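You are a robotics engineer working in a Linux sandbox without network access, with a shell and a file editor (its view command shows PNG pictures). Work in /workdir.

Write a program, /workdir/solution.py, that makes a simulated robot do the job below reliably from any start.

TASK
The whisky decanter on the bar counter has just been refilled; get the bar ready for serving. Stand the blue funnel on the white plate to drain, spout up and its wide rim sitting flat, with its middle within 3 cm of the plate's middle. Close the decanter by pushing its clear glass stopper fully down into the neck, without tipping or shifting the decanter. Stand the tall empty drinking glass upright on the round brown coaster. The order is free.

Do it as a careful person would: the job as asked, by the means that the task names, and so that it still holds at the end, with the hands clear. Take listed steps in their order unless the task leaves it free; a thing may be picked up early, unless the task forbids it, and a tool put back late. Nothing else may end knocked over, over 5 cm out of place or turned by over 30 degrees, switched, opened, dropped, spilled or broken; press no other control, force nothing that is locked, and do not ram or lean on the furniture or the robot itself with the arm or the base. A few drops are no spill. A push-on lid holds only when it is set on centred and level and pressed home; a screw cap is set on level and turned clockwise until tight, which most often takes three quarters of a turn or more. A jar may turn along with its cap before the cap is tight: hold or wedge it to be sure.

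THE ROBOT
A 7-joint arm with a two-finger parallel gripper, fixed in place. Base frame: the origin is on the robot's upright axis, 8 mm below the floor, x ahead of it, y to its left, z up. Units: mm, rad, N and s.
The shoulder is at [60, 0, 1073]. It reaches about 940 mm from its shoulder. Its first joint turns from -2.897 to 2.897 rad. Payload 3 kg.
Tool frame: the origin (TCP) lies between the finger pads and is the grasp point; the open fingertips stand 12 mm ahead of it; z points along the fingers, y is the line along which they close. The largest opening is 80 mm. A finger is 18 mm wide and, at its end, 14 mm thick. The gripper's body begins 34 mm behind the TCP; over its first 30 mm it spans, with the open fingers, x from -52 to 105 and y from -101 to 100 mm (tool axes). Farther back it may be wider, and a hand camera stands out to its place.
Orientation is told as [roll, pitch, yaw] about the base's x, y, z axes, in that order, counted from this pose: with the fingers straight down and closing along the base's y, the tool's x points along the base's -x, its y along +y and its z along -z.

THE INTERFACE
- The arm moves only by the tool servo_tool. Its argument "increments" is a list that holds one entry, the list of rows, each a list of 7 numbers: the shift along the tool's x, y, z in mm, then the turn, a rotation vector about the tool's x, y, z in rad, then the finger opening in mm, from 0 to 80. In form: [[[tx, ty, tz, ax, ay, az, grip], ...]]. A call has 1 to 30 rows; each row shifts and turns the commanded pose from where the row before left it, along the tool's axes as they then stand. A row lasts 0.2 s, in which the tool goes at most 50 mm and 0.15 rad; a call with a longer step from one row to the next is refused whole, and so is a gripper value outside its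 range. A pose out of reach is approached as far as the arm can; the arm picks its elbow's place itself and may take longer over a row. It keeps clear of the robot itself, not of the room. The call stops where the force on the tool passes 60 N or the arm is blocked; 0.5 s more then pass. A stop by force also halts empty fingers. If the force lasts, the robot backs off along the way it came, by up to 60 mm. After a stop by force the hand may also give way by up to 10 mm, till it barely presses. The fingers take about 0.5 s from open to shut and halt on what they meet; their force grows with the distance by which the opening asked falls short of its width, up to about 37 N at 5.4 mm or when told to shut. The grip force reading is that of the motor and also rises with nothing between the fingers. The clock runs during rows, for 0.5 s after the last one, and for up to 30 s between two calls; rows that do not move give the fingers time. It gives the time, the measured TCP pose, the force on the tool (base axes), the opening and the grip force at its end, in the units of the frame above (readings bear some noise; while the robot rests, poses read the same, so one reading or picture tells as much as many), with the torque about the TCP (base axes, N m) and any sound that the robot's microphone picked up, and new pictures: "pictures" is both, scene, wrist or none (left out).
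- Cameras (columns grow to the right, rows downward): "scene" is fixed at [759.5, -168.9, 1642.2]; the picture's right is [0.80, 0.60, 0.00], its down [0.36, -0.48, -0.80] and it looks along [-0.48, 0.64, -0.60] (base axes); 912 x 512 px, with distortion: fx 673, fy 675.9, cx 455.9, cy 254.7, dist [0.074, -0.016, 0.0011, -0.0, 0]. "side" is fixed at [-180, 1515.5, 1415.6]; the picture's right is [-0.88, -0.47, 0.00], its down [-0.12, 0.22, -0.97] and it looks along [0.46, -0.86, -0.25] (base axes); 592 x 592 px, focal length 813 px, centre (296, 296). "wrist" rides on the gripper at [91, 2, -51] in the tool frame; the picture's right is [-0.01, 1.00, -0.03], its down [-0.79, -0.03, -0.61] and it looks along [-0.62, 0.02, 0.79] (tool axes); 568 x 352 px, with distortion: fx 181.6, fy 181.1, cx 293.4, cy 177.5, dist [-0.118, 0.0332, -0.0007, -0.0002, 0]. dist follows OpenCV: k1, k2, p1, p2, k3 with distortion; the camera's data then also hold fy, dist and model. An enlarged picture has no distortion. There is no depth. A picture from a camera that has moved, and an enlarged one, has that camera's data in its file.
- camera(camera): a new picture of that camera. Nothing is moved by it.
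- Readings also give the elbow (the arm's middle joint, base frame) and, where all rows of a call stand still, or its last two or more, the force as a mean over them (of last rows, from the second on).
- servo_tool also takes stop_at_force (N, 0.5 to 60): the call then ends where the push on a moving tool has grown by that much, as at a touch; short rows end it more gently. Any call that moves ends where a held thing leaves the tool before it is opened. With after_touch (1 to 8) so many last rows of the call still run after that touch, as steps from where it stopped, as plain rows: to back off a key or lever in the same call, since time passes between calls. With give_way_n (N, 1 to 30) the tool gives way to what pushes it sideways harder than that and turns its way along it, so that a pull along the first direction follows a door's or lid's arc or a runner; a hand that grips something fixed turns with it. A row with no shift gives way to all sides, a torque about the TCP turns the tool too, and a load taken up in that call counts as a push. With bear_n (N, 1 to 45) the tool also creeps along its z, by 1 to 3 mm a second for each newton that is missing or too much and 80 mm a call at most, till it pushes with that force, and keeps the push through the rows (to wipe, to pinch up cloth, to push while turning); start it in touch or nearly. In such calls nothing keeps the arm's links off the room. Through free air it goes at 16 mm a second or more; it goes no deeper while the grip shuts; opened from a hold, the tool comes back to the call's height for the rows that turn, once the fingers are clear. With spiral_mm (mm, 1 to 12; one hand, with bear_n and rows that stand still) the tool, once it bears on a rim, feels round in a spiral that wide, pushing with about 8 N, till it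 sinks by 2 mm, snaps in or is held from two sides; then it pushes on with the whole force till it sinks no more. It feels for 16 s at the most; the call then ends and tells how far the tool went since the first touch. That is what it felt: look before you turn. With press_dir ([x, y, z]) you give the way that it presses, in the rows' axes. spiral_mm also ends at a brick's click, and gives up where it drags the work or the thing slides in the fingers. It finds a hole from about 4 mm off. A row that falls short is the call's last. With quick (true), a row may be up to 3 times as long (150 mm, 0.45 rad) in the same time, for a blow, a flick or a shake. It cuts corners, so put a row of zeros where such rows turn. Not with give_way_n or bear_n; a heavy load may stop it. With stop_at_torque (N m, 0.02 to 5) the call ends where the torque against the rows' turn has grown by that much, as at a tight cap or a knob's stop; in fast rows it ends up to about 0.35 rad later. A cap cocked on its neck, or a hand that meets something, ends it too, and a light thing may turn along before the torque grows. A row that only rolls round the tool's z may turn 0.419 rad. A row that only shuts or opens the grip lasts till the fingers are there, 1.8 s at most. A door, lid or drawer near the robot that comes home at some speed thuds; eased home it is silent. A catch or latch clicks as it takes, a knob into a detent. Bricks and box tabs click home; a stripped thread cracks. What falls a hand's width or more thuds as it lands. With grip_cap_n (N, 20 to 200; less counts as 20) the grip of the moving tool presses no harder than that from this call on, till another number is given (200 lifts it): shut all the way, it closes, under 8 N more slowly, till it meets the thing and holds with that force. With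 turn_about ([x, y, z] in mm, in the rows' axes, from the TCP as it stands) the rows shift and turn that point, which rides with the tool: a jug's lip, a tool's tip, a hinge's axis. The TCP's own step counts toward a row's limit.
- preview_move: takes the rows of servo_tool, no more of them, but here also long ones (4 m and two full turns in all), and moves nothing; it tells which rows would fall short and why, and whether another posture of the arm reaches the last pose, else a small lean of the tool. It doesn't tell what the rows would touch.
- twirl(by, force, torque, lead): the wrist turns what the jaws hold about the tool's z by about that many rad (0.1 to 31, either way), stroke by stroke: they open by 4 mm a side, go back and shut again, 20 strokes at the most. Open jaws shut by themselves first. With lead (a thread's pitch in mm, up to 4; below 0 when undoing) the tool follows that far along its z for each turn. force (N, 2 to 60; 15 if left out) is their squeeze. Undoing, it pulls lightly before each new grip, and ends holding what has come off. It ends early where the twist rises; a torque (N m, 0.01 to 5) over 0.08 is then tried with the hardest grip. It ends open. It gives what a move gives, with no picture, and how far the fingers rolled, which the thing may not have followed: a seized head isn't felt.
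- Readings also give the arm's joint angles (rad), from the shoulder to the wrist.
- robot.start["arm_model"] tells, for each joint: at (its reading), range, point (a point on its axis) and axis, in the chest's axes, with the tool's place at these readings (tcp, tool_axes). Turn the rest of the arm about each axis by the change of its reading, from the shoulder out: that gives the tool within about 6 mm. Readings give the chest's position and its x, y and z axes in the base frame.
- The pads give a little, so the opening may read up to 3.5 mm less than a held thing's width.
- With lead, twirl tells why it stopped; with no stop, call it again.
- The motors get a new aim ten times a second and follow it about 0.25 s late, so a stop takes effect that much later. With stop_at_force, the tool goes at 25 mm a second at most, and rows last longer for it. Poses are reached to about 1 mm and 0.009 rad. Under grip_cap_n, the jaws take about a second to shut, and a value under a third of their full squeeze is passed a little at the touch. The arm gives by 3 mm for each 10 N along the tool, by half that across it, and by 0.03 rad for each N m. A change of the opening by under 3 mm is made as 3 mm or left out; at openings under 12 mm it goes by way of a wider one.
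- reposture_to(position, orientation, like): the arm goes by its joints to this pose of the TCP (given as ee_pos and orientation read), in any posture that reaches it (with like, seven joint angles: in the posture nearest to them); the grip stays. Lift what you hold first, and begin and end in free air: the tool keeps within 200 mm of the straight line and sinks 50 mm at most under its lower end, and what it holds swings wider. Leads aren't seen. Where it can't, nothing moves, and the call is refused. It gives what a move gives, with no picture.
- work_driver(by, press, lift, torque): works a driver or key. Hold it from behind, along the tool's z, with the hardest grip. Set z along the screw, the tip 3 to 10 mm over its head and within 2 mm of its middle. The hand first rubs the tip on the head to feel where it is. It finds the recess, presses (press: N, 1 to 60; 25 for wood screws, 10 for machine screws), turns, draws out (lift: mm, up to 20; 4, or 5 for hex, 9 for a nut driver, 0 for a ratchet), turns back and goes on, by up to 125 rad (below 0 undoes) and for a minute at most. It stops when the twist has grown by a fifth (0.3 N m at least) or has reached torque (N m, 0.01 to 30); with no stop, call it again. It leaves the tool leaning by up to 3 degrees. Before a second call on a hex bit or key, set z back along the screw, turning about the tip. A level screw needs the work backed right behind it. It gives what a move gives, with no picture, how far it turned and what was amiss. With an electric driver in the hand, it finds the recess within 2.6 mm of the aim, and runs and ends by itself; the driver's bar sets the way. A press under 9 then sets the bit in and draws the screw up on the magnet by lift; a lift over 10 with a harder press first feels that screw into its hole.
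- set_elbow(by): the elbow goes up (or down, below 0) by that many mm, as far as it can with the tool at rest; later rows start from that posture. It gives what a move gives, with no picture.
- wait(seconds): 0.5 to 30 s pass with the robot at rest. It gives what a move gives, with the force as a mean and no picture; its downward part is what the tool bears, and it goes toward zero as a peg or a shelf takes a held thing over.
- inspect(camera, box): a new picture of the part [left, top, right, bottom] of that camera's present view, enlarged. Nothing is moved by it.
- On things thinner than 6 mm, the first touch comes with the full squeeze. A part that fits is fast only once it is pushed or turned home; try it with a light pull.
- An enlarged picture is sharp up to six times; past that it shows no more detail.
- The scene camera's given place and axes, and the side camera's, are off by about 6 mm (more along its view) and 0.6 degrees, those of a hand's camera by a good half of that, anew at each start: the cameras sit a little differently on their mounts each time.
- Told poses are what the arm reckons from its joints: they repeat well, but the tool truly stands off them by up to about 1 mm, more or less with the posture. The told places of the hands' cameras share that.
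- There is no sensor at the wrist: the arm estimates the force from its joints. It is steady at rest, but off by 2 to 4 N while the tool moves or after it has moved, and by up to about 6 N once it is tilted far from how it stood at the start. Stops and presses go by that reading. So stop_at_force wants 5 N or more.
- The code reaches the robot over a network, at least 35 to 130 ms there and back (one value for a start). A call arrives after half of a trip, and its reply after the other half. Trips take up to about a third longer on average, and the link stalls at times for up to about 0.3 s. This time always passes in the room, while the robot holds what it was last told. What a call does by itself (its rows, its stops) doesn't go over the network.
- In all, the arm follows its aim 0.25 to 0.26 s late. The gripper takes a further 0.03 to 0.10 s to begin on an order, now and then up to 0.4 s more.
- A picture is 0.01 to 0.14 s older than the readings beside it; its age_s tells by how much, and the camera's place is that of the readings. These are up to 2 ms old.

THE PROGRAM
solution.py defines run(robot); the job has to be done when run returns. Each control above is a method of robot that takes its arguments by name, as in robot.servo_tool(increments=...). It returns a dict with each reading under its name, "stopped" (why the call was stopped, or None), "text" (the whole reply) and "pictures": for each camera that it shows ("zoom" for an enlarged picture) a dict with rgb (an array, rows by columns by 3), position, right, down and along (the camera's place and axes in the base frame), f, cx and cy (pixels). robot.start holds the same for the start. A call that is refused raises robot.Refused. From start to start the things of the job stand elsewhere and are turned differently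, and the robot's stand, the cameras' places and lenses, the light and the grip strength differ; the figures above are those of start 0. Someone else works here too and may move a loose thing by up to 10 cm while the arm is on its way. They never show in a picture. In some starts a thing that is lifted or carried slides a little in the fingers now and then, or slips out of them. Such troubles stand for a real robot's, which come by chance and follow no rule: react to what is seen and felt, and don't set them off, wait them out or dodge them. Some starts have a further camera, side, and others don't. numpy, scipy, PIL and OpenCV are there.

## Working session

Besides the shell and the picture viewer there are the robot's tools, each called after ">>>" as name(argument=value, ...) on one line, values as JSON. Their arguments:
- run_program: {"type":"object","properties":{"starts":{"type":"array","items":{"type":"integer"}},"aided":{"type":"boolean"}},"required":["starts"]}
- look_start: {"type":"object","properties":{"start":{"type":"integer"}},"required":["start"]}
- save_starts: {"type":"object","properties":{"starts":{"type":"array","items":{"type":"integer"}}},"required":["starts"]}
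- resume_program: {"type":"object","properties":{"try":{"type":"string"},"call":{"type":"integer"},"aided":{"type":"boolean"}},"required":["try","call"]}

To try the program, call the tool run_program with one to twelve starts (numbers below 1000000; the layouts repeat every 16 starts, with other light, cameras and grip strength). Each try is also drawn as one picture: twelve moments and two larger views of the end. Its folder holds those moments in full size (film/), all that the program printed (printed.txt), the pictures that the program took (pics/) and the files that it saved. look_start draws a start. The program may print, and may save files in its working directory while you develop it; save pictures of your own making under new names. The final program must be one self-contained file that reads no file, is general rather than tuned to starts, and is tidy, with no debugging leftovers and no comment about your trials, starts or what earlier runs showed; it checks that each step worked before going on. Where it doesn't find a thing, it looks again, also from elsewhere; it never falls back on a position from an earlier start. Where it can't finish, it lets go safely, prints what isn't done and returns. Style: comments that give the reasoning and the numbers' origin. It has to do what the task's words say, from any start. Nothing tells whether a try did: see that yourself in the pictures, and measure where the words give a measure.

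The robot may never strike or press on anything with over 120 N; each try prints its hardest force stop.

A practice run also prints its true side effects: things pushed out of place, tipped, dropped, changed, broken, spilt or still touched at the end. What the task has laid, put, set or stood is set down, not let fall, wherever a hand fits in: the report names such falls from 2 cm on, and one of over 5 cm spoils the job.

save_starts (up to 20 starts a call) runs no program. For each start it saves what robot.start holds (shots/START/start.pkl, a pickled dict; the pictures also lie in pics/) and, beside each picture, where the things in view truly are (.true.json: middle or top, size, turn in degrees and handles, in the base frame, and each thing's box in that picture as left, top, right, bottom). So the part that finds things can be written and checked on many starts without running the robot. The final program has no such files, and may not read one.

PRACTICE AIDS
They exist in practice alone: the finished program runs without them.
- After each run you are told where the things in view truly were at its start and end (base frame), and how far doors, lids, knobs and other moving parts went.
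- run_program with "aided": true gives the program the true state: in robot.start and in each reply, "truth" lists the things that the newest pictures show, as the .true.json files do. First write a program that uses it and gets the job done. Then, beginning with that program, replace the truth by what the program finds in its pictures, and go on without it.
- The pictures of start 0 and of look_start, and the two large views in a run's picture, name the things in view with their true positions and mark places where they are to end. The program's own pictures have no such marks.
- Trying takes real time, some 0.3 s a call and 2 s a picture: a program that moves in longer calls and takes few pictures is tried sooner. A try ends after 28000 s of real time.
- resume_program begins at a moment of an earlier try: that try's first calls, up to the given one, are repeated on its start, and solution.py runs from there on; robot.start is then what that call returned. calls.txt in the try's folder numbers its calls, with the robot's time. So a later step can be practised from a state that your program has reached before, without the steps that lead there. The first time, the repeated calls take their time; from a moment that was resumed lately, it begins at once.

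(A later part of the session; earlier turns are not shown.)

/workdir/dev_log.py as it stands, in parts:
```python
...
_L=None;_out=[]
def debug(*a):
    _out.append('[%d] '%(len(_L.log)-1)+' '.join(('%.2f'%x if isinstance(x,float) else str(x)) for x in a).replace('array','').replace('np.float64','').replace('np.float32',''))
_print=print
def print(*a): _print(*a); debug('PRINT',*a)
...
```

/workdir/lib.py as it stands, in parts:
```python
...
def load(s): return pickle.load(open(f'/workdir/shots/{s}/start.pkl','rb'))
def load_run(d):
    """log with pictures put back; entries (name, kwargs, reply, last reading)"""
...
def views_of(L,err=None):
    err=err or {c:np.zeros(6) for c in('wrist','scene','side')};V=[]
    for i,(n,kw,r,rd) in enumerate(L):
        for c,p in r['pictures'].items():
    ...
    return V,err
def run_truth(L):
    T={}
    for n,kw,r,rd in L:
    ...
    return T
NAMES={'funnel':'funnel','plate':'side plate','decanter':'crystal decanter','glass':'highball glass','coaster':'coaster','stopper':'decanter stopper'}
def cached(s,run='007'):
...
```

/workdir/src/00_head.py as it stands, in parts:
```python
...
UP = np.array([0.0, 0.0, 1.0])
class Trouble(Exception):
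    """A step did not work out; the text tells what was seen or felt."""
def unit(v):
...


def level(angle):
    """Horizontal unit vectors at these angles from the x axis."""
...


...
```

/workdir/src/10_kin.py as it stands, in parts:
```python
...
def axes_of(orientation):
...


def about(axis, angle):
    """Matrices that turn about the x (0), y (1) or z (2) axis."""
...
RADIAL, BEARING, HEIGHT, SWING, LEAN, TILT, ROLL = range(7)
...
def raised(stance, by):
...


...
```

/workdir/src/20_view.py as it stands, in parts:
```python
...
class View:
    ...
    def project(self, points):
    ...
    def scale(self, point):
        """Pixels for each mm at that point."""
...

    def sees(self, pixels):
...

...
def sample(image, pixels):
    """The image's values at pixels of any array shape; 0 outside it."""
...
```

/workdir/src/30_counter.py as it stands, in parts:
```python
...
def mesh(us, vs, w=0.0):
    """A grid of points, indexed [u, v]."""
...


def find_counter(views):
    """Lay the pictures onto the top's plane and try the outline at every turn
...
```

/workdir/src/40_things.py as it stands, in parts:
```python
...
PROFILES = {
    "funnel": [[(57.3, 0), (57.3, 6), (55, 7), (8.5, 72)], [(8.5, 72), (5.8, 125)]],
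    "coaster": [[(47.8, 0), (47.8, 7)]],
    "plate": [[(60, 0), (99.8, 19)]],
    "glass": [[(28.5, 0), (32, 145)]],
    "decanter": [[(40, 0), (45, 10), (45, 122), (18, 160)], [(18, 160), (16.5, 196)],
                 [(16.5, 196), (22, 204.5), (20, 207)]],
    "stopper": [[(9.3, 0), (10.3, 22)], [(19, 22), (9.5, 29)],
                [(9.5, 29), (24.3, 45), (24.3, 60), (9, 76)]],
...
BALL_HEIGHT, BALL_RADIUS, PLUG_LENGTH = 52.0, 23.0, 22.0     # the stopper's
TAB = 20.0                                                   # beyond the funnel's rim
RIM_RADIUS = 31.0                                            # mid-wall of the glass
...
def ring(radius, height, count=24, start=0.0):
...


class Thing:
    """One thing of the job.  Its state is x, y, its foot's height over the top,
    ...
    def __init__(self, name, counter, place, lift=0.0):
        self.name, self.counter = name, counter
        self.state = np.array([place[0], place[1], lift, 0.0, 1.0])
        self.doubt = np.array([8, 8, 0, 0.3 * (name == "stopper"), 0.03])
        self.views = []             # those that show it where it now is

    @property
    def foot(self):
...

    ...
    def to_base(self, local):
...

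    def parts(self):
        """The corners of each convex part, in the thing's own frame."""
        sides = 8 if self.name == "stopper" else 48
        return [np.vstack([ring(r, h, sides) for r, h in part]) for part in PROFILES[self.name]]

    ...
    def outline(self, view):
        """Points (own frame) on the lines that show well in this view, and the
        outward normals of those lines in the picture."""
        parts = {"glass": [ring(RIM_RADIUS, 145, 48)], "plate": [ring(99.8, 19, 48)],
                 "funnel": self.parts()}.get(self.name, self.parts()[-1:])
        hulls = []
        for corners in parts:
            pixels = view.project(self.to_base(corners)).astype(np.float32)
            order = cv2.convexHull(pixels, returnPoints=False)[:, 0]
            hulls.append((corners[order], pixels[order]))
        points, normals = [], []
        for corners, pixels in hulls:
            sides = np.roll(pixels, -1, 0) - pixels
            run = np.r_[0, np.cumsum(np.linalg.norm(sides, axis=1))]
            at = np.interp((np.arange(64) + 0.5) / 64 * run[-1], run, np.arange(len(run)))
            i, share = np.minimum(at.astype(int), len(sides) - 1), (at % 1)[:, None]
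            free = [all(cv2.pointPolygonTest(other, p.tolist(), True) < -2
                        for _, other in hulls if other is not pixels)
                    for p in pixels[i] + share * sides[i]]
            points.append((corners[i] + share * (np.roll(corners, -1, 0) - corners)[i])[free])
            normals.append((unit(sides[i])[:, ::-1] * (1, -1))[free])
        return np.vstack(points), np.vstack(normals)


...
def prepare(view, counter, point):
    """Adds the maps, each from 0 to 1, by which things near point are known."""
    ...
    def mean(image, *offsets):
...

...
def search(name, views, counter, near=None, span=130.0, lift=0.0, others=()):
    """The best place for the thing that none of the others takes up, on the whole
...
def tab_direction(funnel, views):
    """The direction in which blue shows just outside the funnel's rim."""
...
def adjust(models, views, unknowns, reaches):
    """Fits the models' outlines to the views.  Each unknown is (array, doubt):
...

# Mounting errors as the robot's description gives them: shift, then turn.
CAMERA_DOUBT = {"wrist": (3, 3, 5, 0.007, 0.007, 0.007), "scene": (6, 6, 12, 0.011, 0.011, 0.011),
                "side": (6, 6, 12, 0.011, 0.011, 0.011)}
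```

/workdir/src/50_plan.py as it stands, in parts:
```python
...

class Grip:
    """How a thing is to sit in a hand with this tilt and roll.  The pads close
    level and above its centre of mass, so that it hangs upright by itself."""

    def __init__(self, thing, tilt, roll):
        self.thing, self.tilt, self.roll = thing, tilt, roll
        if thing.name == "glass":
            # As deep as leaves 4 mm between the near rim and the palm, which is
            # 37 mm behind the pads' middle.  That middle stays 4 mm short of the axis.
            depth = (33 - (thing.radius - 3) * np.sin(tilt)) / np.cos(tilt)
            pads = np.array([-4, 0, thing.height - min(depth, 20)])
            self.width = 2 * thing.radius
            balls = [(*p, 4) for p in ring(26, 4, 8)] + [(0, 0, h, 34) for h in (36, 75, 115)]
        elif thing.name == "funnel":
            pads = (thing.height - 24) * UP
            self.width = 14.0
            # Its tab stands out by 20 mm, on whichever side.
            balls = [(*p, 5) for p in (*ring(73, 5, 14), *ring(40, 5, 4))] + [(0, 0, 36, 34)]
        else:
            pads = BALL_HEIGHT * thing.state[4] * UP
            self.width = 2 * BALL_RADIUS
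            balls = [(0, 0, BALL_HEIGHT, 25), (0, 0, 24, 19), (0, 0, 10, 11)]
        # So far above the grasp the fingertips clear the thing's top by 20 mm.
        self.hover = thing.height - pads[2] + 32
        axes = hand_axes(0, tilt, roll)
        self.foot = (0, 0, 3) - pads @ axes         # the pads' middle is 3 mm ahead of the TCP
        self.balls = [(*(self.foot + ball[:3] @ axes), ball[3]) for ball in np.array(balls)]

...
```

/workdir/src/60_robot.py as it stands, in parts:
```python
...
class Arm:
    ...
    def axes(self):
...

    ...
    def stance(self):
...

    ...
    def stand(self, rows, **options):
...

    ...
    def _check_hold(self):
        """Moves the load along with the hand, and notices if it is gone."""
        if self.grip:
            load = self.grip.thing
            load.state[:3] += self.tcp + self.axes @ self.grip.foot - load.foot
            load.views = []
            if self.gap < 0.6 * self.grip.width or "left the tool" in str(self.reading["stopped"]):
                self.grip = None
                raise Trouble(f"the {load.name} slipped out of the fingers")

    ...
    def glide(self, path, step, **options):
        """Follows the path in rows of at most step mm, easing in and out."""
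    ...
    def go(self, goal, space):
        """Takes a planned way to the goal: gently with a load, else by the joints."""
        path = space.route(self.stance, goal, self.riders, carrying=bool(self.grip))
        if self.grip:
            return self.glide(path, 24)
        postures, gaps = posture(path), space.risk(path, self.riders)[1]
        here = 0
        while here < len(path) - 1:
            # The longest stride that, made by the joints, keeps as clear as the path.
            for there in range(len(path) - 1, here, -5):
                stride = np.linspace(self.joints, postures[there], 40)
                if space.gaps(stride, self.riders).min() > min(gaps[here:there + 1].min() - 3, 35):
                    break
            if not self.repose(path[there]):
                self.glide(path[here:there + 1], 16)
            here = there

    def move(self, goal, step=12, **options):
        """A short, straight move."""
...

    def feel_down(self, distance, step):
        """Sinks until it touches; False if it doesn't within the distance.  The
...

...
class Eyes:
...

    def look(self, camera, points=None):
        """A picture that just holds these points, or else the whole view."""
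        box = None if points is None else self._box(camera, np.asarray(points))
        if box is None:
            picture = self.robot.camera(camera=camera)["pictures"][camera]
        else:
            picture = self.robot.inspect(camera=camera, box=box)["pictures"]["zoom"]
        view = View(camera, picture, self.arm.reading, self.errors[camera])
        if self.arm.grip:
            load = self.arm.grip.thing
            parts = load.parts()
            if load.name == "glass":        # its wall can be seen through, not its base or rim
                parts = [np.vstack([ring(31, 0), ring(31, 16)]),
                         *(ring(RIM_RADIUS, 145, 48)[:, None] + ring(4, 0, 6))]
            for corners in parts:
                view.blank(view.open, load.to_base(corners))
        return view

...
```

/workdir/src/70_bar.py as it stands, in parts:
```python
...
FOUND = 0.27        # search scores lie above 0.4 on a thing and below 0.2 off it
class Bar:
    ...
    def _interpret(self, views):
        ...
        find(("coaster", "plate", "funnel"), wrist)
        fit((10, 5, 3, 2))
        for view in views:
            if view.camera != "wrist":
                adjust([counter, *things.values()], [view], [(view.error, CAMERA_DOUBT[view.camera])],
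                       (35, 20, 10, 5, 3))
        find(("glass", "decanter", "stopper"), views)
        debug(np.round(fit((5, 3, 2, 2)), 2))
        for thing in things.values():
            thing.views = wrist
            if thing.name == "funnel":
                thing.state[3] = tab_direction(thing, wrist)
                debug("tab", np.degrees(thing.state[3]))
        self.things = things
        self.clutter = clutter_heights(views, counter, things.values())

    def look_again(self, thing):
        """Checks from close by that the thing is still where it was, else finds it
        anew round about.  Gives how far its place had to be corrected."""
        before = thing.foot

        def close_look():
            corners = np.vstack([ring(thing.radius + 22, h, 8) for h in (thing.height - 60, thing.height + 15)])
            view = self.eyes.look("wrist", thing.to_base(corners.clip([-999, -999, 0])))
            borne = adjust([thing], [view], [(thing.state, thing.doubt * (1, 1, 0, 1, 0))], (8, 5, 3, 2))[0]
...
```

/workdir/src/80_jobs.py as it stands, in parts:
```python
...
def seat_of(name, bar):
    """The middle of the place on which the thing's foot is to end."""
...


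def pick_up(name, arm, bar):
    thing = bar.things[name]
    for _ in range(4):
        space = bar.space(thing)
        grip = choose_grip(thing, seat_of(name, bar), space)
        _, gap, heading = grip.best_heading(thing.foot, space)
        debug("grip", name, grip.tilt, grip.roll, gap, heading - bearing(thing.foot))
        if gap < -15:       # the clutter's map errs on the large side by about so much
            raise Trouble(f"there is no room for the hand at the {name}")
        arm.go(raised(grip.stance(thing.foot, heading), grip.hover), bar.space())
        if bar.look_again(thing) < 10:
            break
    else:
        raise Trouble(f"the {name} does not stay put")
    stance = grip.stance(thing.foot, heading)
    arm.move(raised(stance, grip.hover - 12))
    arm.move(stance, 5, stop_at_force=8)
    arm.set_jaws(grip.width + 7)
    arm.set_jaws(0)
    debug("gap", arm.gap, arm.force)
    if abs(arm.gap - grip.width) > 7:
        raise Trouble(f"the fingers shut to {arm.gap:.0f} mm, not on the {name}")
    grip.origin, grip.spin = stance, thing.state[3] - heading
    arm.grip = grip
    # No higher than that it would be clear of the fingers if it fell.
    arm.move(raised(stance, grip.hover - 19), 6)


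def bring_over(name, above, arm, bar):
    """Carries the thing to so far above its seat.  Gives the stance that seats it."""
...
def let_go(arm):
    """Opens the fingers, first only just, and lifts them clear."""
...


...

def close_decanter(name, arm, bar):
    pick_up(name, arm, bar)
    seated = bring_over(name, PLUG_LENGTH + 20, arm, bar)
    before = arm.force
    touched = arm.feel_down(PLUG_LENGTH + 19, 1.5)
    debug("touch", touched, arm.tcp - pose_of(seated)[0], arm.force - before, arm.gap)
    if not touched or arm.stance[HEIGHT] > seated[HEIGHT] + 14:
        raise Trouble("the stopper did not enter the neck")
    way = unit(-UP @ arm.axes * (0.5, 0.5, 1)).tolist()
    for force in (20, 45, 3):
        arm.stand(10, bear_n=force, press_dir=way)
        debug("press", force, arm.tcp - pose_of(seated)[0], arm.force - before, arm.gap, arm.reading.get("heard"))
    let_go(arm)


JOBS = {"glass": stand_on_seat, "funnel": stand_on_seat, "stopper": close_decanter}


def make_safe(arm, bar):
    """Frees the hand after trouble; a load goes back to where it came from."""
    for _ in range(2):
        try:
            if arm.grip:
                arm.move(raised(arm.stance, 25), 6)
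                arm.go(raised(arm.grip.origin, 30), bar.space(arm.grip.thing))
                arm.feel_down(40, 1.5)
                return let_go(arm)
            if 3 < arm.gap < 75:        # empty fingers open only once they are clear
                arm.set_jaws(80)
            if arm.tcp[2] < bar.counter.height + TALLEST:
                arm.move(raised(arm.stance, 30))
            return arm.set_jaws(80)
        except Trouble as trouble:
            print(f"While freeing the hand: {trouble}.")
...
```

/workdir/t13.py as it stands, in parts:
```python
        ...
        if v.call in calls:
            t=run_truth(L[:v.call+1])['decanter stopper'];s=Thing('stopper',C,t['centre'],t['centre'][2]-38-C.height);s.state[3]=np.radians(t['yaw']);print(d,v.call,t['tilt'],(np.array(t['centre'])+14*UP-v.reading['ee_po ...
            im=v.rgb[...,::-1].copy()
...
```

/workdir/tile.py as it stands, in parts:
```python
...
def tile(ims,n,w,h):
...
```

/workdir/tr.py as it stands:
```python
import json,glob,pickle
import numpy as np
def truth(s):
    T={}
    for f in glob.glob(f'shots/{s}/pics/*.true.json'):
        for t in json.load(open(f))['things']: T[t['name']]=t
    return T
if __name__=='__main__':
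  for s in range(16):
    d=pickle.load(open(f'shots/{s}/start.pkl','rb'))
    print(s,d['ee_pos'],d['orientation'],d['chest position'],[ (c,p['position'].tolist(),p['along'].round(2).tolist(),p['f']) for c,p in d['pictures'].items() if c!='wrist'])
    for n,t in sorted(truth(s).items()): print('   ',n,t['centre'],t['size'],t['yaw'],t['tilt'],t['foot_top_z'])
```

View /workdir/v/a.png

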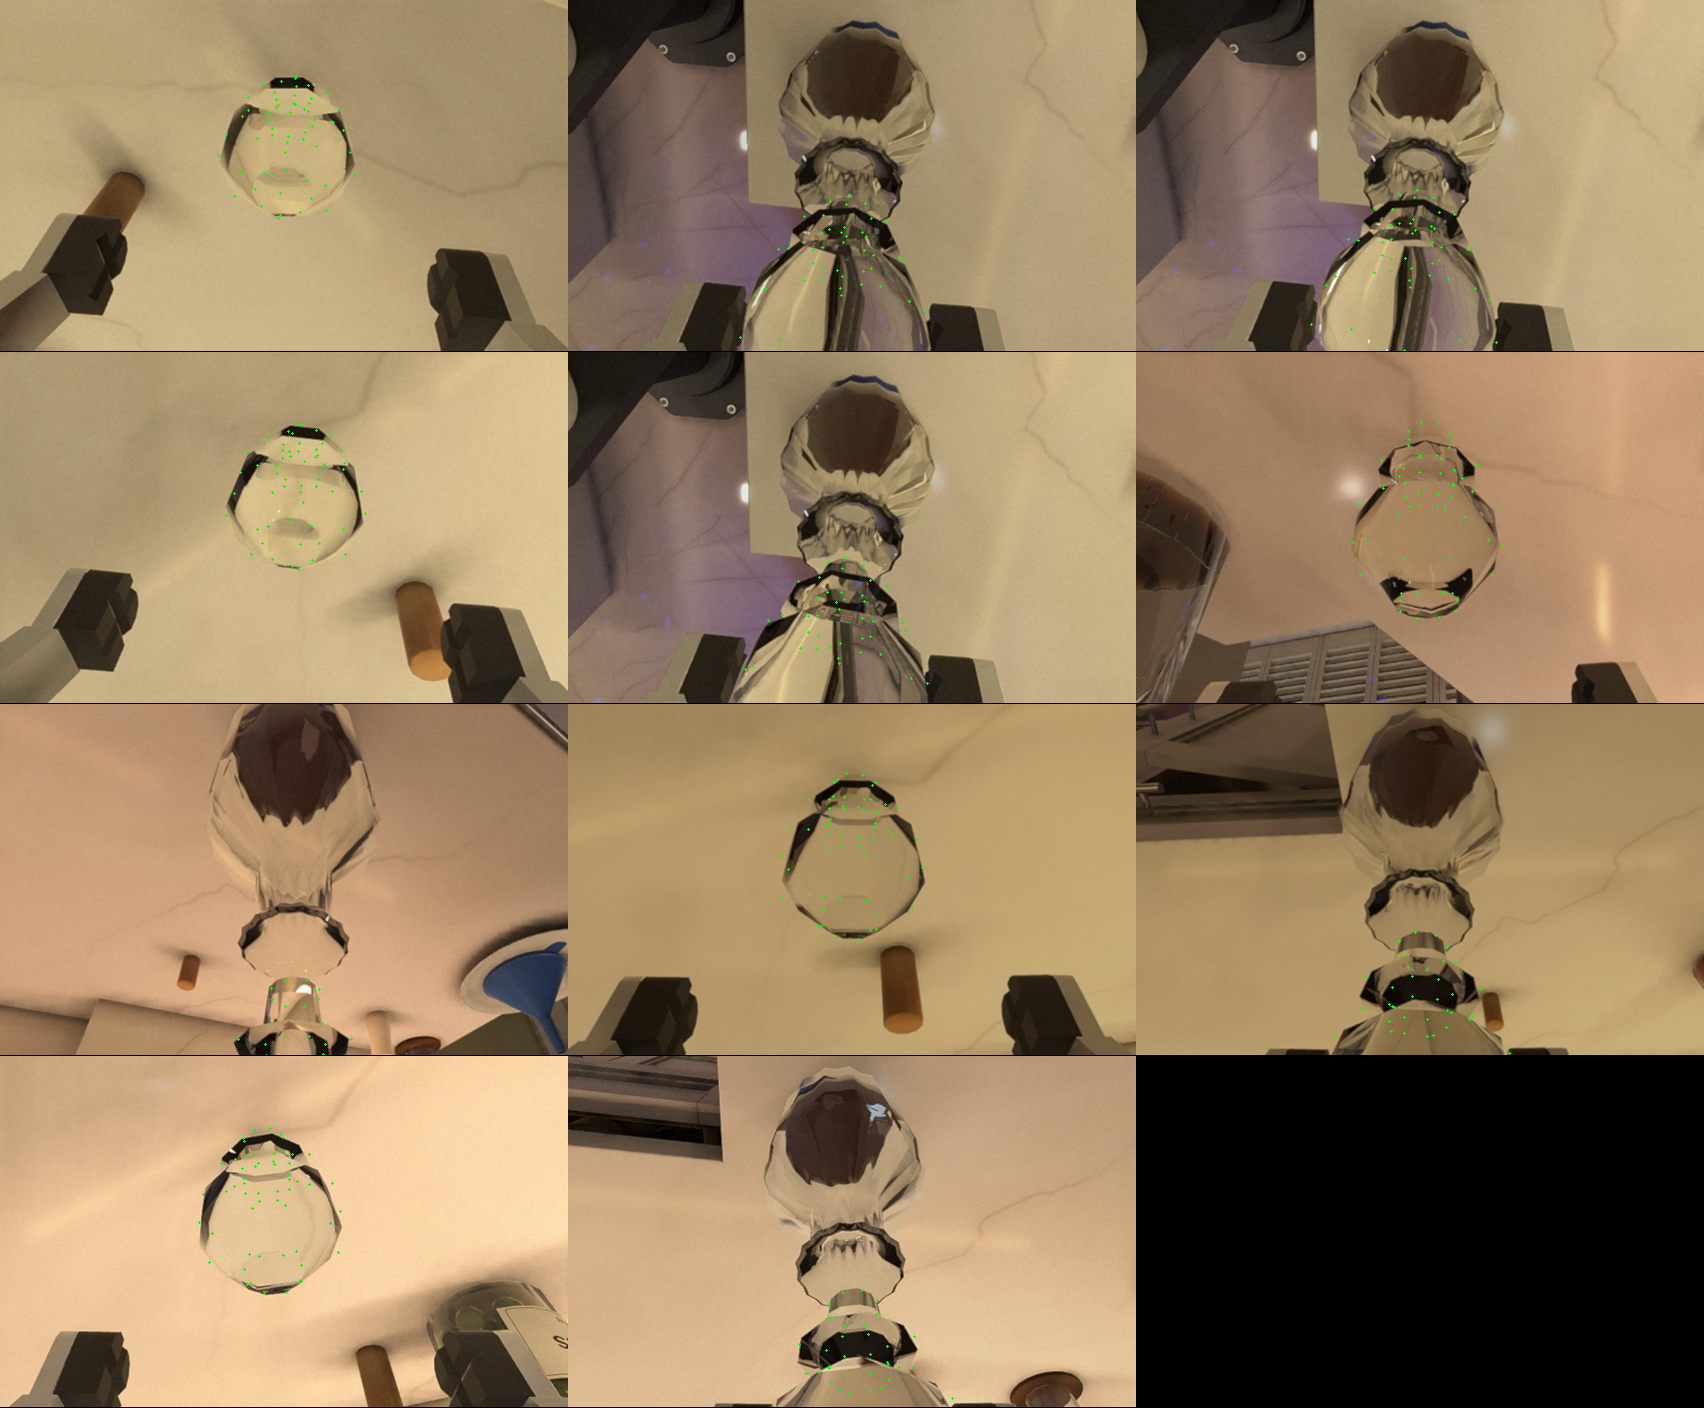

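```bash
cd /workdir && cat >> lib.py <<'E'
def calibrated(d):
    L=load_run('/workdir/runs/'+d);V,err=views_of(L)
    W=[v for v in V if v.zoomed and v.camera=='wrist'][:7]
    C,_=find_counter([v for v in V if not v.zoomed and v.camera!='side'][:4]);adjust([C],W,[(C.state,(20,20,15,0.05))],(30,15,6))
    T0=run_truth(L[:W[-1].call+1]);th={n:Thing(n,C,T0[NAMES[n]]['centre']) for n in('glass','coaster','plate','decanter')}
    adjust([C,*th.values()],W,[(C.state,(10,10,10,0.03)),(W[0].error,CAMERA_DOUBT['wrist'])]+[(t.state,t.doubt) for t in th.values()],(10,5,3,2,2))
    return L,V,W,C,th
E
python3 - <<'E'
import sys; sys.path.insert(0,'/workdir')
from lib import *
ims=[]
for d,c,x,y in(('010_start57',100,290,170),('010_start61',68,290,148),('010_start54',69,286,155),('010_start54',79,286,250),('010_start57',114,293,250),('010_start60',72,286,250)):
    V,_=views_of(load_run('runs/'+d));v=[v for v in V if v.call==c][0]
    im=v.rgb[y-105:y+105,x-95:x+95,::-1];ims.append(cv2.resize((255*(im/im.max())**1.6).astype(np.uint8),None,fx=2.5,fy=2.5,interpolation=cv2.INTER_CUBIC))
cv2.imwrite('v/a.png',tile(ims,3,475,525))
E
```

```text
(no output)
```

View /workdir/v/a.png

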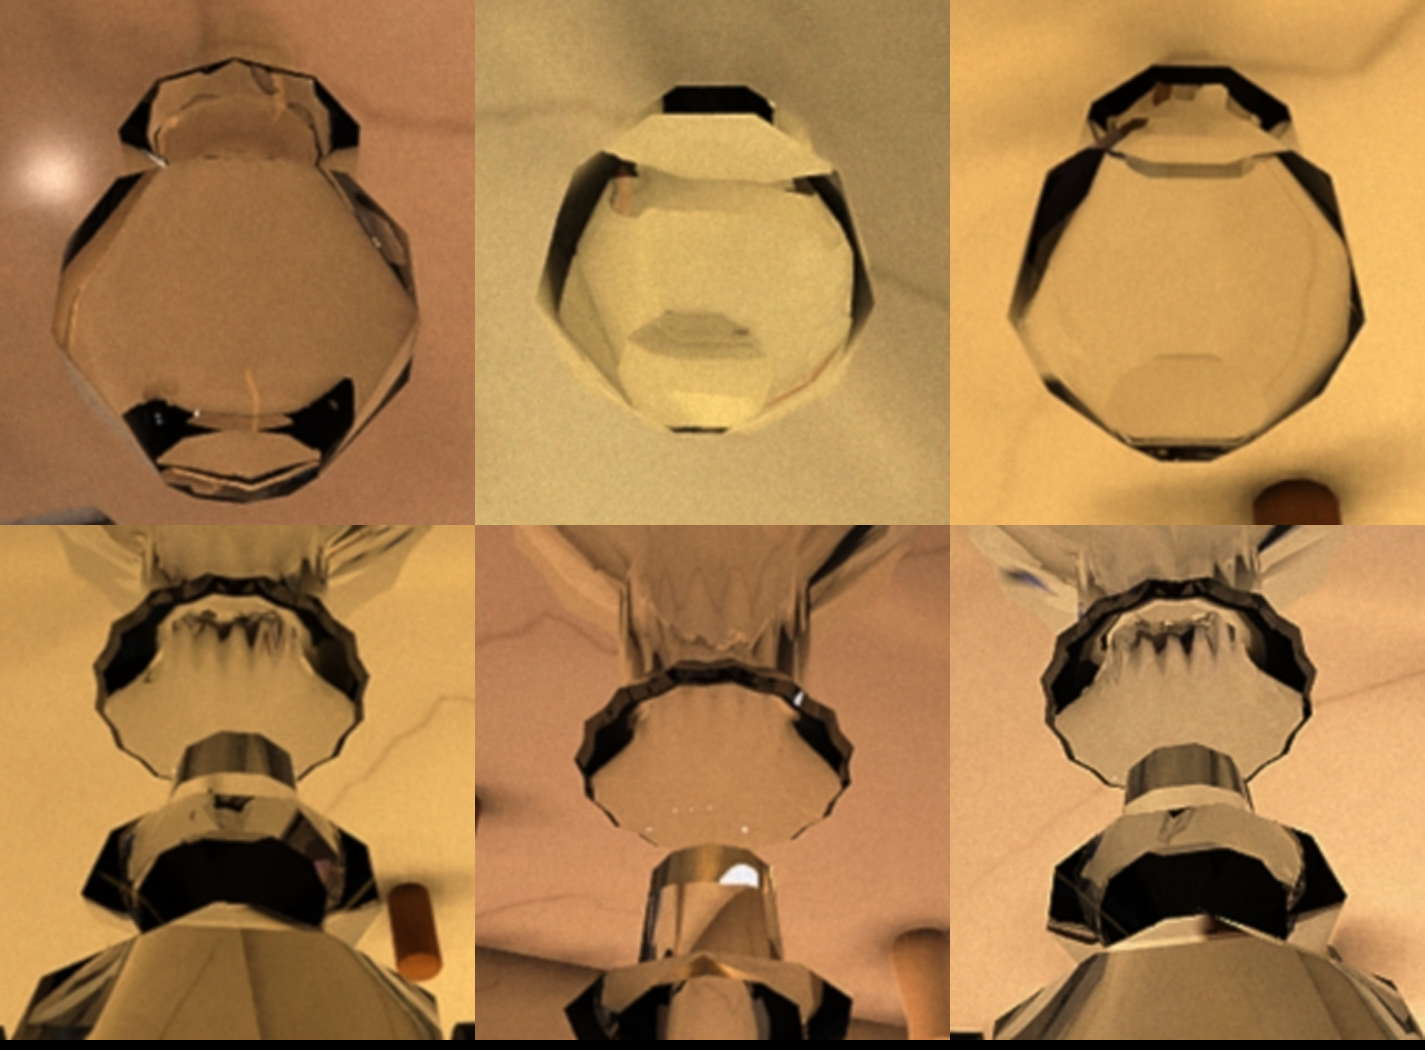

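```bash
cd /workdir && python3 - <<'E'
p='/workdir/src/40_things.py';s=open(p).read()
s=s.replace('''                 "funnel": self.parts()}.get(self.name, self.parts()[-1:])''','''                 "decanter": self.parts()[-1:]}.get(self.name, self.parts())''')
s=s.replace('sides = 8 if self.name == "stopper" else 48','sides = FACETS if self.name == "stopper" else 48')
s=s.replace("TAB = 20.0 ","FACETS = 10\nTAB = 20.0 ")
s=s.replace('''# Mounting errors''','''def edge_match(thing, view, shifts):
    """For each shift of the thing, the share of its outline that runs along an
    edge in the picture, be that light or dark on its inner side."""
    points, normals = thing.outline(view)
    places = thing.to_base(points)
    blur = np.clip(0.35 * view.scale(places.mean(0)), 0.7, 3)
    slope = blur * np.dstack(np.gradient(cv2.GaussianBlur(view.grey, (0, 0), blur))[::-1])
    pixels = view.project(places + shifts[:, None])
    slopes, seen = sample(slope.astype(np.float32), pixels), view.sees(pixels)
    strength = np.linalg.norm(slopes, axis=-1)
    agreed = (unit(slopes) * normals).sum(-1) ** 8 * strength / (strength + 0.015)
    return (agreed * seen).sum(1) / np.maximum(seen.sum(1), 0.4 * len(points))


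# Mounting errors''')
open(p,'w').write(s)
E
cat > t14.py <<'E'
from lib import *
import lib,os
if not os.path.exists('cache/stop.pkl'):
  D=[]
  for d,calls in(('010_start61',(68,83,135,174,188)),('010_start57',(100,114)),('010_start54',(69,79)),('010_start60',(61,72)),('009_start51',(61,))):
    L,V,W,C,th=calibrated(d)
    for v in V:
        if v.call in calls:
            t=run_truth(L[:v.call+1])['decanter stopper'];s=Thing('stopper',C,t['centre'],t['centre'][2]-38-C.height);s.state[3]=np.radians(t['yaw']);D.append((s,v))
  pickle.dump(D,open('cache/stop.pkl','wb'))
D=pickle.load(open('cache/stop.pkl','rb'))
def setp(p): PROFILES['stopper']=[[(p[0],0),(p[1],p[3])],[(p[2],p[3]),(p[4],p[5]),(p[6],p[7])],[(p[6],p[7]),(p[8],p[9]),(p[10],p[11]),(p[12],p[13]),(p[14],76)]]
p=np.array([9.3,10.3,18,22,18,26,11,30,23,45,24,59,13,73,6.]);setp(p)
def shifts(s,v,r=1.5,n=7):
    a=unit(np.cross(s.foot+40*UP-v.place,UP));b=np.cross(a,unit(s.foot+40*UP-v.place));g=mesh(*[np.linspace(-r,r,n)]*2).reshape(-1,3);return g[:,:1]*a+g[:,1:2]*b
for F in(8,10,12):
    lib.FACETS=F;o=[]
    for ph in(0,.25,.5,.75):
        r=[]
        for s,v in D:
            s.state[3]+=ph*2*np.pi/F;r.append(edge_match(s,v,shifts(s,v)).max());s.state[3]-=ph*2*np.pi/F
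        o.append(np.mean(r))
    print(F,np.array(o).round(3).tolist())
lib.FACETS=int(sys.argv[1])
def tot(p): setp(p);return np.mean([edge_match(s,v,shifts(s,v,1.8,9)).max() for s,v in D])
best=tot(p)
for st in(1.5,1,1,.5,.5):
    for i in range(len(p)):
        for sg in(1,-1):
            q=p.copy();q[i]+=sg*st;x=tot(q)
            if x>best:best,p=x,q;break
    print(round(best,3),p)
E
time python3 t14.py 10
```

```text
8 [0.51, 0.5, 0.503, 0.502]
10 [0.489, 0.524, 0.588, 0.538]
12 [0.556, 0.561, 0.56, 0.557]
0.538 [ 7.8 11.8 18.  22.  18.  26.  12.5 30.  23.  43.5 22.5 59.  14.5 73.   6. ]
0.538 [ 7.8 11.8 18.  22.  18.  26.  11.5 31.  23.  43.5 22.5 59.  14.5 73.   7. ]
0.54 [ 7.8 11.8 18.  22.  18.  26.  10.5 31.  23.  43.5 22.5 59.  14.5 73.   7. ]
0.542 [ 7.8 12.3 18.  22.  18.  26.  11.  31.  23.  43.  22.5 59.  14.  73.   6.5]
0.544 [ 7.8 12.3 18.  22.  18.  26.  11.  31.  22.5 43.  22.5 59.  13.5 73.   7. ]
real	0m14.387s
user	0m15.833s
sys	0m0.639s
```

```bash
cd /workdir && sed -i 's/^lib.FACETS=int(sys.argv\[1\])/lib.FACETS=10\nfor s,v in D: s.state[3]+=np.pi\/10/' t14.py && cat >> t14.py <<'E'
setp(p);ims=[]
for s,v in D:
    sh=shifts(s,v,1.8,9);m=edge_match(s,v,sh);s.state[:3]+=sh[m.argmax()];im=cv2.resize(v.rgb[...,::-1],None,fx=2,fy=2)
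    for a in v.project(s.to_base(s.outline(v)[0])): cv2.circle(im,(2*a+.5).round().astype(int),1,(0,255,0),-1)
    ims.append(cv2.getRectSubPix(im,(420,420),tuple(map(float,2*v.project(s.foot+35*UP)))));print(m.max().round(2),end=' ')
cv2.imwrite('v/a.png',tile(ims,4,360,360))
E
python3 t14.py | tail -4
```

```text
0.648 [ 8.8 10.8 18.  22.  19.5 23.5 12.5 31.5 23.  43.5 24.  59.5 12.  72.5  6.5]
0.66 [ 8.8 10.8 17.5 22.5 19.5 23.5 12.5 31.5 23.5 44.  24.  59.  12.5 72.5  6.5]
0.666 [ 8.8 11.3 17.5 22.5 19.5 23.5 12.  31.  23.5 44.  24.  59.5 12.5 72.5  6.5]
0.56 0.66 0.59 0.58 0.82 0.58 0.78 0.81 0.64 0.71 0.69 0.59 
```

View /workdir/v/a.png

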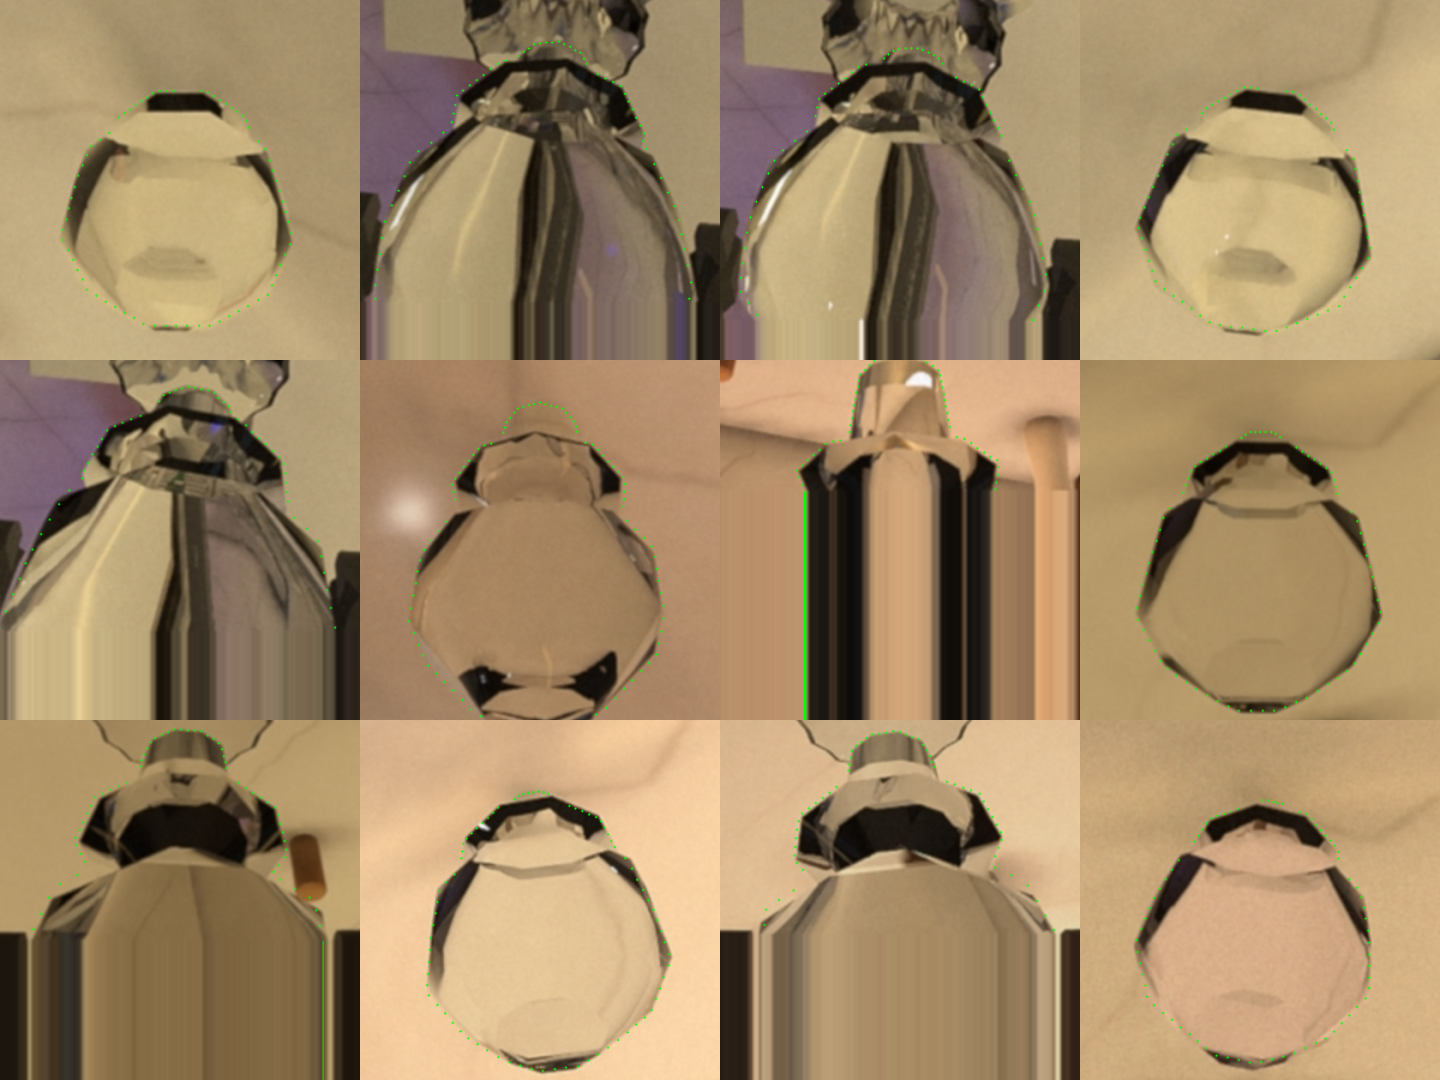

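```bash
cd /workdir && python3 - <<'E'
p='/workdir/src/40_things.py';s=open(p).read()
i=s.index('    "stopper": [[');j=s.index('}',i)
s=s[:i]+'''    "stopper": [[(8.8, 0), (11.2, 22)], [(18, 22), (19.3, 23.5), (12, 31)],
                [(12, 31), (23.6, 44), (24, 59.5), (12.5, 72.5), (6.5, 76)]],
'''+s[j:]
open(p,'w').write(s)
E
cat > t15.py <<'E'
from lib import *
D=pickle.load(open('cache/stop.pkl','rb'))
for s,v in D:
    held=s.state[2]>50;t0=time.time()
    if held:
        A=axes_of(v.reading['orientation']);y=A[:,1];x=np.cross(y,UP)
        g=np.stack(np.meshgrid(np.arange(-5,5.1,1),np.arange(-2,2.1,.5),np.arange(-15,15,.5)),-1).reshape(-1,3);sh=g@np.array([x,y,UP])
    else: g=sh=mesh(*[np.arange(-10,10.1,.5)]*2).reshape(-1,3)
    M=[]
    for k in range(5): s.state[3]=k*2*np.pi/50;M.append(edge_match(s,v,sh))
    m=np.max(M,0);b=m.argmax();far=np.linalg.norm(g-g[b],axis=1)>3
    o=''
    if held:
        k=abs(g[:,0])<1.1;c=(m*k).argmax();o=(g[c],m[c].round(2),(m*k*(abs(g[:,2]-g[c,2])>3)).max().round(2))
    print(held,g[b],m[b].round(2),'2nd',m[far].max().round(2),g[far][m[far].argmax()],o,round(time.time()-t0,1))
for d in('010_start54','010_start57','010_start60','010_start61'):
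    L,V,W,C,th=calibrated(d);import re
    for l in open(f'runs/{d}/debug.txt'):
        m=re.match(r'\[(\d+)\] close (\w+)',l)
        if m and m[2] in th:
            v=[v for v in V if v.call==int(m[1])][0];t=th[m[2]];g=mesh(*[np.arange(-10,10.1,.5)]*2).reshape(-1,3);mm=edge_match(t,v,g);b=mm.argmax()
            print(m[2],g[b][:2],mm[b].round(2),mm[np.linalg.norm(g-g[b],axis=1)>5].max().round(2),end=' | ')
    print()
E
python3 t15.py | sed 's/np.float..//g; s/array//g'
```

```text
False [ 0. -1.  0.] 0.53 2nd 0.39 [1.  3.5 0. ]  0.1
True [-2.   0.   3.5] 0.64 2nd 0.63 [ 1.  -0.5 -1.5] (([ 1. , -0.5, -1.5]), (0.63), (0.63)) 0.4
True [-2.  0.  2.] 0.61 2nd 0.6 [2.  2.  1.5] (([-1.,  0.,  1.]), (0.6), (0.57)) 0.4
False [-0.5  0.   0. ] 0.58 2nd 0.4 [ 4.  -1.5  0. ]  0.1
True [-1.   0.   1.5] 0.83 2nd 0.79 [ 1.   0.  -1.5] (([-1. ,  0. ,  1.5]), (0.83), (0.77)) 0.4
False [ 0.  -1.5  0. ] 0.53 2nd 0.38 [-0.5  1.5  0. ]  0.1
True [-1. -1. -1.] 0.77 2nd 0.75 [ 2.  -1.  -3.5] (([-1., -1., -1.]), (0.77), (0.41)) 0.5
False [-0.5  1.   0. ] 0.8 2nd 0.44 [1.5 3.5 0. ]  0.1
True [ 1.   0.  -2.5] 0.62 2nd 0.61 [ 4.   0.  -6.5] (([ 1. ,  0. , -2.5]), (0.62), (0.54)) 0.4
False [ 0. -1.  0.] 0.69 2nd 0.44 [ 3.  -0.5  0. ]  0.1
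True [-2.  -0.5  0.5] 0.69 2nd 0.67 [ 0.  -0.5 -2. ] (([-1. , -0.5, -1. ]), (0.69), (0.5)) 0.4
False [ 0.  -0.5  0. ] 0.56 2nd 0.43 [5. 4. 0.]  0.1
glass [-2.  2.] 0.91 0.39 | coaster [-0.5  1.5] 0.52 0.29 | coaster [0. 1.] 0.52 0.29 | plate [0.  0.5] 0.51 0.34 | decanter [ 0.5 -1. ] 0.62 0.33 | 
glass [1. 1.] 0.9 0.38 | glass [-9. -8.] 0.11 0.09 | coaster [0.5 1.5] 0.54 0.32 | plate [-1.5  0.5] 0.55 0.33 | decanter [-1.   0.5] 0.5 0.32 | 
glass [-0.5 -1.5] 0.9 0.45 | coaster [ 0. -1.] 0.67 0.32 | plate [-1.5  0.5] 0.57 0.36 | decanter [-1.  0.] 0.55 0.36 | 
glass [-1.  0.] 0.89 0.37 | coaster [-0.5  0.5] 0.84 0.36 | plate [-0.5  1. ] 0.58 0.31 | decanter [-1.  1.] 0.49 0.4 | decanter [ 0.5 -0.5] 0.51 0.45 | decanter [ 1. -2.] 0.48 0.38 | 
```

```bash
cd /workdir && cat > slides.py <<'E'
"""events from truth: slides in hand, things moved by others"""
from lib import *
for d in sorted(glob.glob(f'runs/{sys.argv[1]}*')):
    L=pickle.load(open(d+'/log.pkl','rb'));prev={};last={};out=[];start={}
    for i,(n,kw,r) in enumerate(L):
        if 'ee_pos' not in r: continue
        A=axes_of(r['orientation'])
        for t in r.get('truth') or []:
            if 'centre' not in t or t['centre'][2]>1300 or t['centre'][2]<890: continue
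            nm=t['name'];c=np.array(t['centre']);rel=(c-r['ee_pos'])@A
            held=3<r['finger_gap']<70 and np.linalg.norm(rel)<85 and r.get('gripper_force',0)>10
            if held and nm in prev:
                if np.linalg.norm(rel-prev[nm][0])>2.2 or abs(t['tilt']-prev[nm][1])>1: out.append(f"[{i}] {nm[-7:]} slid {(A@(rel-prev[nm][0])).round()} tilt {t['tilt']} at {np.linalg.norm(c-start[nm]):.0f}")
            elif nm in last and np.linalg.norm(c-last[nm])>3: out.append(f"[{i}] {nm[-9:]} {'fell' if nm in prev else 'MOVED'} {(c-last[nm]).round()} tilt {t['tilt']} dist {np.linalg.norm(last[nm]-tcp):.0f}>{np.linalg.norm(last[nm]-r['ee_pos']):.0f} t={r['t']}")
            if held: start[nm]=start[nm] if nm in prev else c;prev[nm]=rel,t['tilt']
            else: prev.pop(nm,None)
            last[nm]=c
        tcp=np.array(r['ee_pos'])
    print(d[5:],'; '.join(out))
E
python3 slides.py 010
```

```text
010_start54 
010_start57 [38] l glass slid [0. 1. 0.] tilt 2 at 30; [39] all glass fell [-17.  38. -30.] tilt 0 dist 57>79 t=56.6; [89] funnel slid [ 0.  1. -3.] tilt 1 at 97
010_start60 
010_start61 [79] stopper slid [-0.  0. -9.] tilt 0 at 199; [90] stopper slid [ 0. -1. -5.] tilt 1 at 17; [133] stopper slid [-1.  1. -2.] tilt 1 at 275; [134] stopper slid [ -0.  -1. -10.] tilt 0 at 258; [194] r stopper fell [-149.   97. -211.] tilt 78 dist 19>18 t=389.8
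```

```bash
cd /workdir && python3 - <<'E'
p='/workdir/src/40_things.py';s=open(p).read()
s=s.replace('''        self.views = []             # those that show it where it now is
''','')
s=s.replace('''# Mounting errors''','''def best_shift(thing, view, shifts):
    """The shift that matches best, however the stopper's facets are turned, and its score."""
    scores = []
    for _ in range(5 if thing.name == "stopper" else 1):
        scores.append(edge_match(thing, view, shifts))
        thing.state[3] += (thing.name == "stopper") * 2 * np.pi / FACETS / 5
    return shifts[np.max(scores, 0).argmax()], np.max(scores)


# Mounting errors''')
open(p,'w').write(s)
p='/workdir/src/60_robot.py';s=open(p).read()
s=s.replace("            load.views = []\n","").replace("return self.glide(path, 24)","return self.glide(path, 14)")
open(p,'w').write(s)
p='/workdir/src/50_plan.py';s=open(p).read()
s=s.replace("pads = (thing.height - 24) * UP","pads = (thing.height - 29) * UP")
s=s.replace("pads = BALL_HEIGHT * thing.state[4] * UP","pads = (thing.height - 30) * UP")
s=s.replace("(0, 0, 10, 11)]","(0, 0, 10, 11), (0, 0, 10 - SLIDE, 10)]")
s=s.replace('''class Grip:''','''SLIDE = 12.0        # room that is left for a load that slides down in the fingers


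class Grip:''')
open(p,'w').write(s)
p='/workdir/src/70_bar.py';s=open(p).read()
s=s.replace('''        for thing in things.values():
            thing.views = wrist
            if thing.name == "funnel":
                thing.state[3] = tab_direction(thing, wrist)
                debug("tab", np.degrees(thing.state[3]))
''','''        if "funnel" in things:
            things["funnel"].state[3] = tab_direction(things["funnel"], wrist)
        debug_things(counter, things)
''')
i=s.index('    def look_again')
s=s[:i]+'''    def _close_look(self, thing, shifts):
        """Which of these shifts the hand camera shows the thing to have; None if none."""
        heights = (max(thing.height - 80, -10) if thing.name != "decanter" else 180, thing.height + 10)
        corners = thing.to_base(np.vstack([ring(thing.radius + 12, h, 8) for h in heights]))
        view = self.eyes.look("wrist", np.vstack([corners + shifts[0], corners + shifts[-1]]), thing)
        shift, score = best_shift(thing, view, shifts)
        debug("close", thing.name, float(score), shift)
        return shift if score > 0.4 else None       # a true outline scores from 0.5 up

    def look_again(self, thing):
        """Checks from close by that the thing is still where it was, else finds it
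        anew round about.  Gives how far its place had to be corrected."""
        before = thing.foot
        nearby = mesh(*[np.arange(-10, 10.1, 0.5)] * 2).reshape(-1, 3)
        shift = self._close_look(thing, nearby)
        if shift is not None and np.linalg.norm(shift) < 4:
            thing.state[:3] += shift / 2        # either measure is good to about 1 mm
        else:
            around = before + np.vstack([ring(170, 0, 8), ring(170, thing.height, 8)])
            views = [prepare(self.eyes.look(camera, around), self.counter, before)
                     for camera in ("wrist", *self.eyes.fixed)]
            found, score = search(thing.name, views, self.counter, before, lift=thing.state[2])
            debug("wide", thing.name, float(score), found.foot - before)
            shift = self._close_look(found, nearby) if score > FOUND else None
            if shift is None:
                raise Trouble(f"the {thing.name} is no longer where it was")
            thing.state[:3] = found.state[:3] + shift
        return np.linalg.norm(thing.foot - before)

    def measure_slide(self):
        """Looks how far down the load has slid in the fingers, and allows for it."""
        grip = self.arm.grip
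        shifts = mesh(np.arange(-2, 2.1, 0.5), np.arange(-25, 4, 0.5))[..., :2].reshape(-1, 2)
        shift = self._close_look(grip.thing, shifts @ [self.arm.axes[:, 1], UP])
        if shift is not None and shift[2] < -3:
            grip.foot += shift[2] * UP @ self.arm.axes
            grip.thing.state[2] += shift[2]


'''
open(p,'w').write(s)
p='/workdir/src/60_robot.py';s=open(p).read()
s=s.replace('''    def look(self, camera, points=None):
        """A picture that just holds these points, or else the whole view."""''','''    def look(self, camera, points=None, subject=None):
        """A picture that just holds these points, or else the whole view.  The
        load in the hand counts as being in the way, unless it is the subject."""''')
s=s.replace("        if self.arm.grip:\n            load = self.arm.grip.thing\n            parts","        if self.arm.grip and self.arm.grip.thing is not subject:\n            load = self.arm.grip.thing\n            parts")
open(p,'w').write(s)
p='/workdir/src/80_jobs.py';s=open(p).read()
i=s.index('def close_decanter');j=s.index('JOBS =')
s=s[:i]+'''def close_decanter(name, arm, bar):
    stopper = bar.things[name]
    pick_up(name, arm, bar)
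    bring_over(name, PLUG_LENGTH + SLIDE + 20, arm, bar)
    heading = arm.stance[BEARING] + arm.stance[SWING]
    bar.measure_slide()
    # A plug that is over 3 mm off catches in the mouth 9 mm short of home.  The
    # camera errs most along its view, so that is where the next tries go.
    for offset in (np.zeros(3), *ring(3.5, 0, 4, heading)[[0, 2, 1, 3]]):
        arm.move(arm.grip.stance(seat_of(name, bar) + offset + (PLUG_LENGTH + 6) * UP, heading), 5, stop_at_force=8)
        before = arm.force
        touched = arm.feel_down(PLUG_LENGTH + 12, 1.5)
        if stopper.foot[2] > seat_of(name, bar)[2] + 5.5:
            bar.measure_slide()
        debug("touch", touched, stopper.foot - seat_of(name, bar), arm.force - before, arm.gap)
        if not touched:
            raise Trouble("the stopper met no neck")
        if stopper.foot[2] < seat_of(name, bar)[2] + 5.5:
            break
        arm.move(raised(arm.stance, 15), 5)
    else:
        raise Trouble("the stopper did not enter the neck")
    way = unit(-UP @ arm.axes * (0.5, 0.5, 1)).tolist()
    for force in (15, 25, 35, 45):
        arm.stand(8, bear_n=force, press_dir=way)
        debug("press", force, stopper.foot - seat_of(name, bar), arm.force - before, arm.gap, arm.reading.get("heard"))
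        if arm.reading.get("heard"):
            break
    arm.stand(8, bear_n=3, press_dir=way)
    let_go(arm)


'''+s[j:]
s=s.replace("grip.hover - 19","grip.hover - 21")
open(p,'w').write(s)
p='/workdir/dev_log.py';s=open(p).read()
s=s.replace("_print=print",'''def debug_things(C,th):
    N={'funnel':'funnel','plate':'side plate','decanter':'crystal decanter','glass':'highball glass','coaster':'coaster','stopper':'decanter stopper'}
    T={t['name']:t for n,kw,r in _L.log for t in r.get('truth') or []};o=[]
    for n,t in th.items():
        if N[n] in T: o.append(n[:2]+' %.1f'%np.linalg.norm((t.foot+(n=='funnel')*10*level(t.state[3])-T[N[n]]['centre'])[:2]))
    if o: debug('ERR dz %.1f'%(C.height-T['side plate']['foot_top_z'][0]),*o)
_print=print''')
open(p,'w').write(s)
E
sh build.sh
```

```text
1438 solution.py
```

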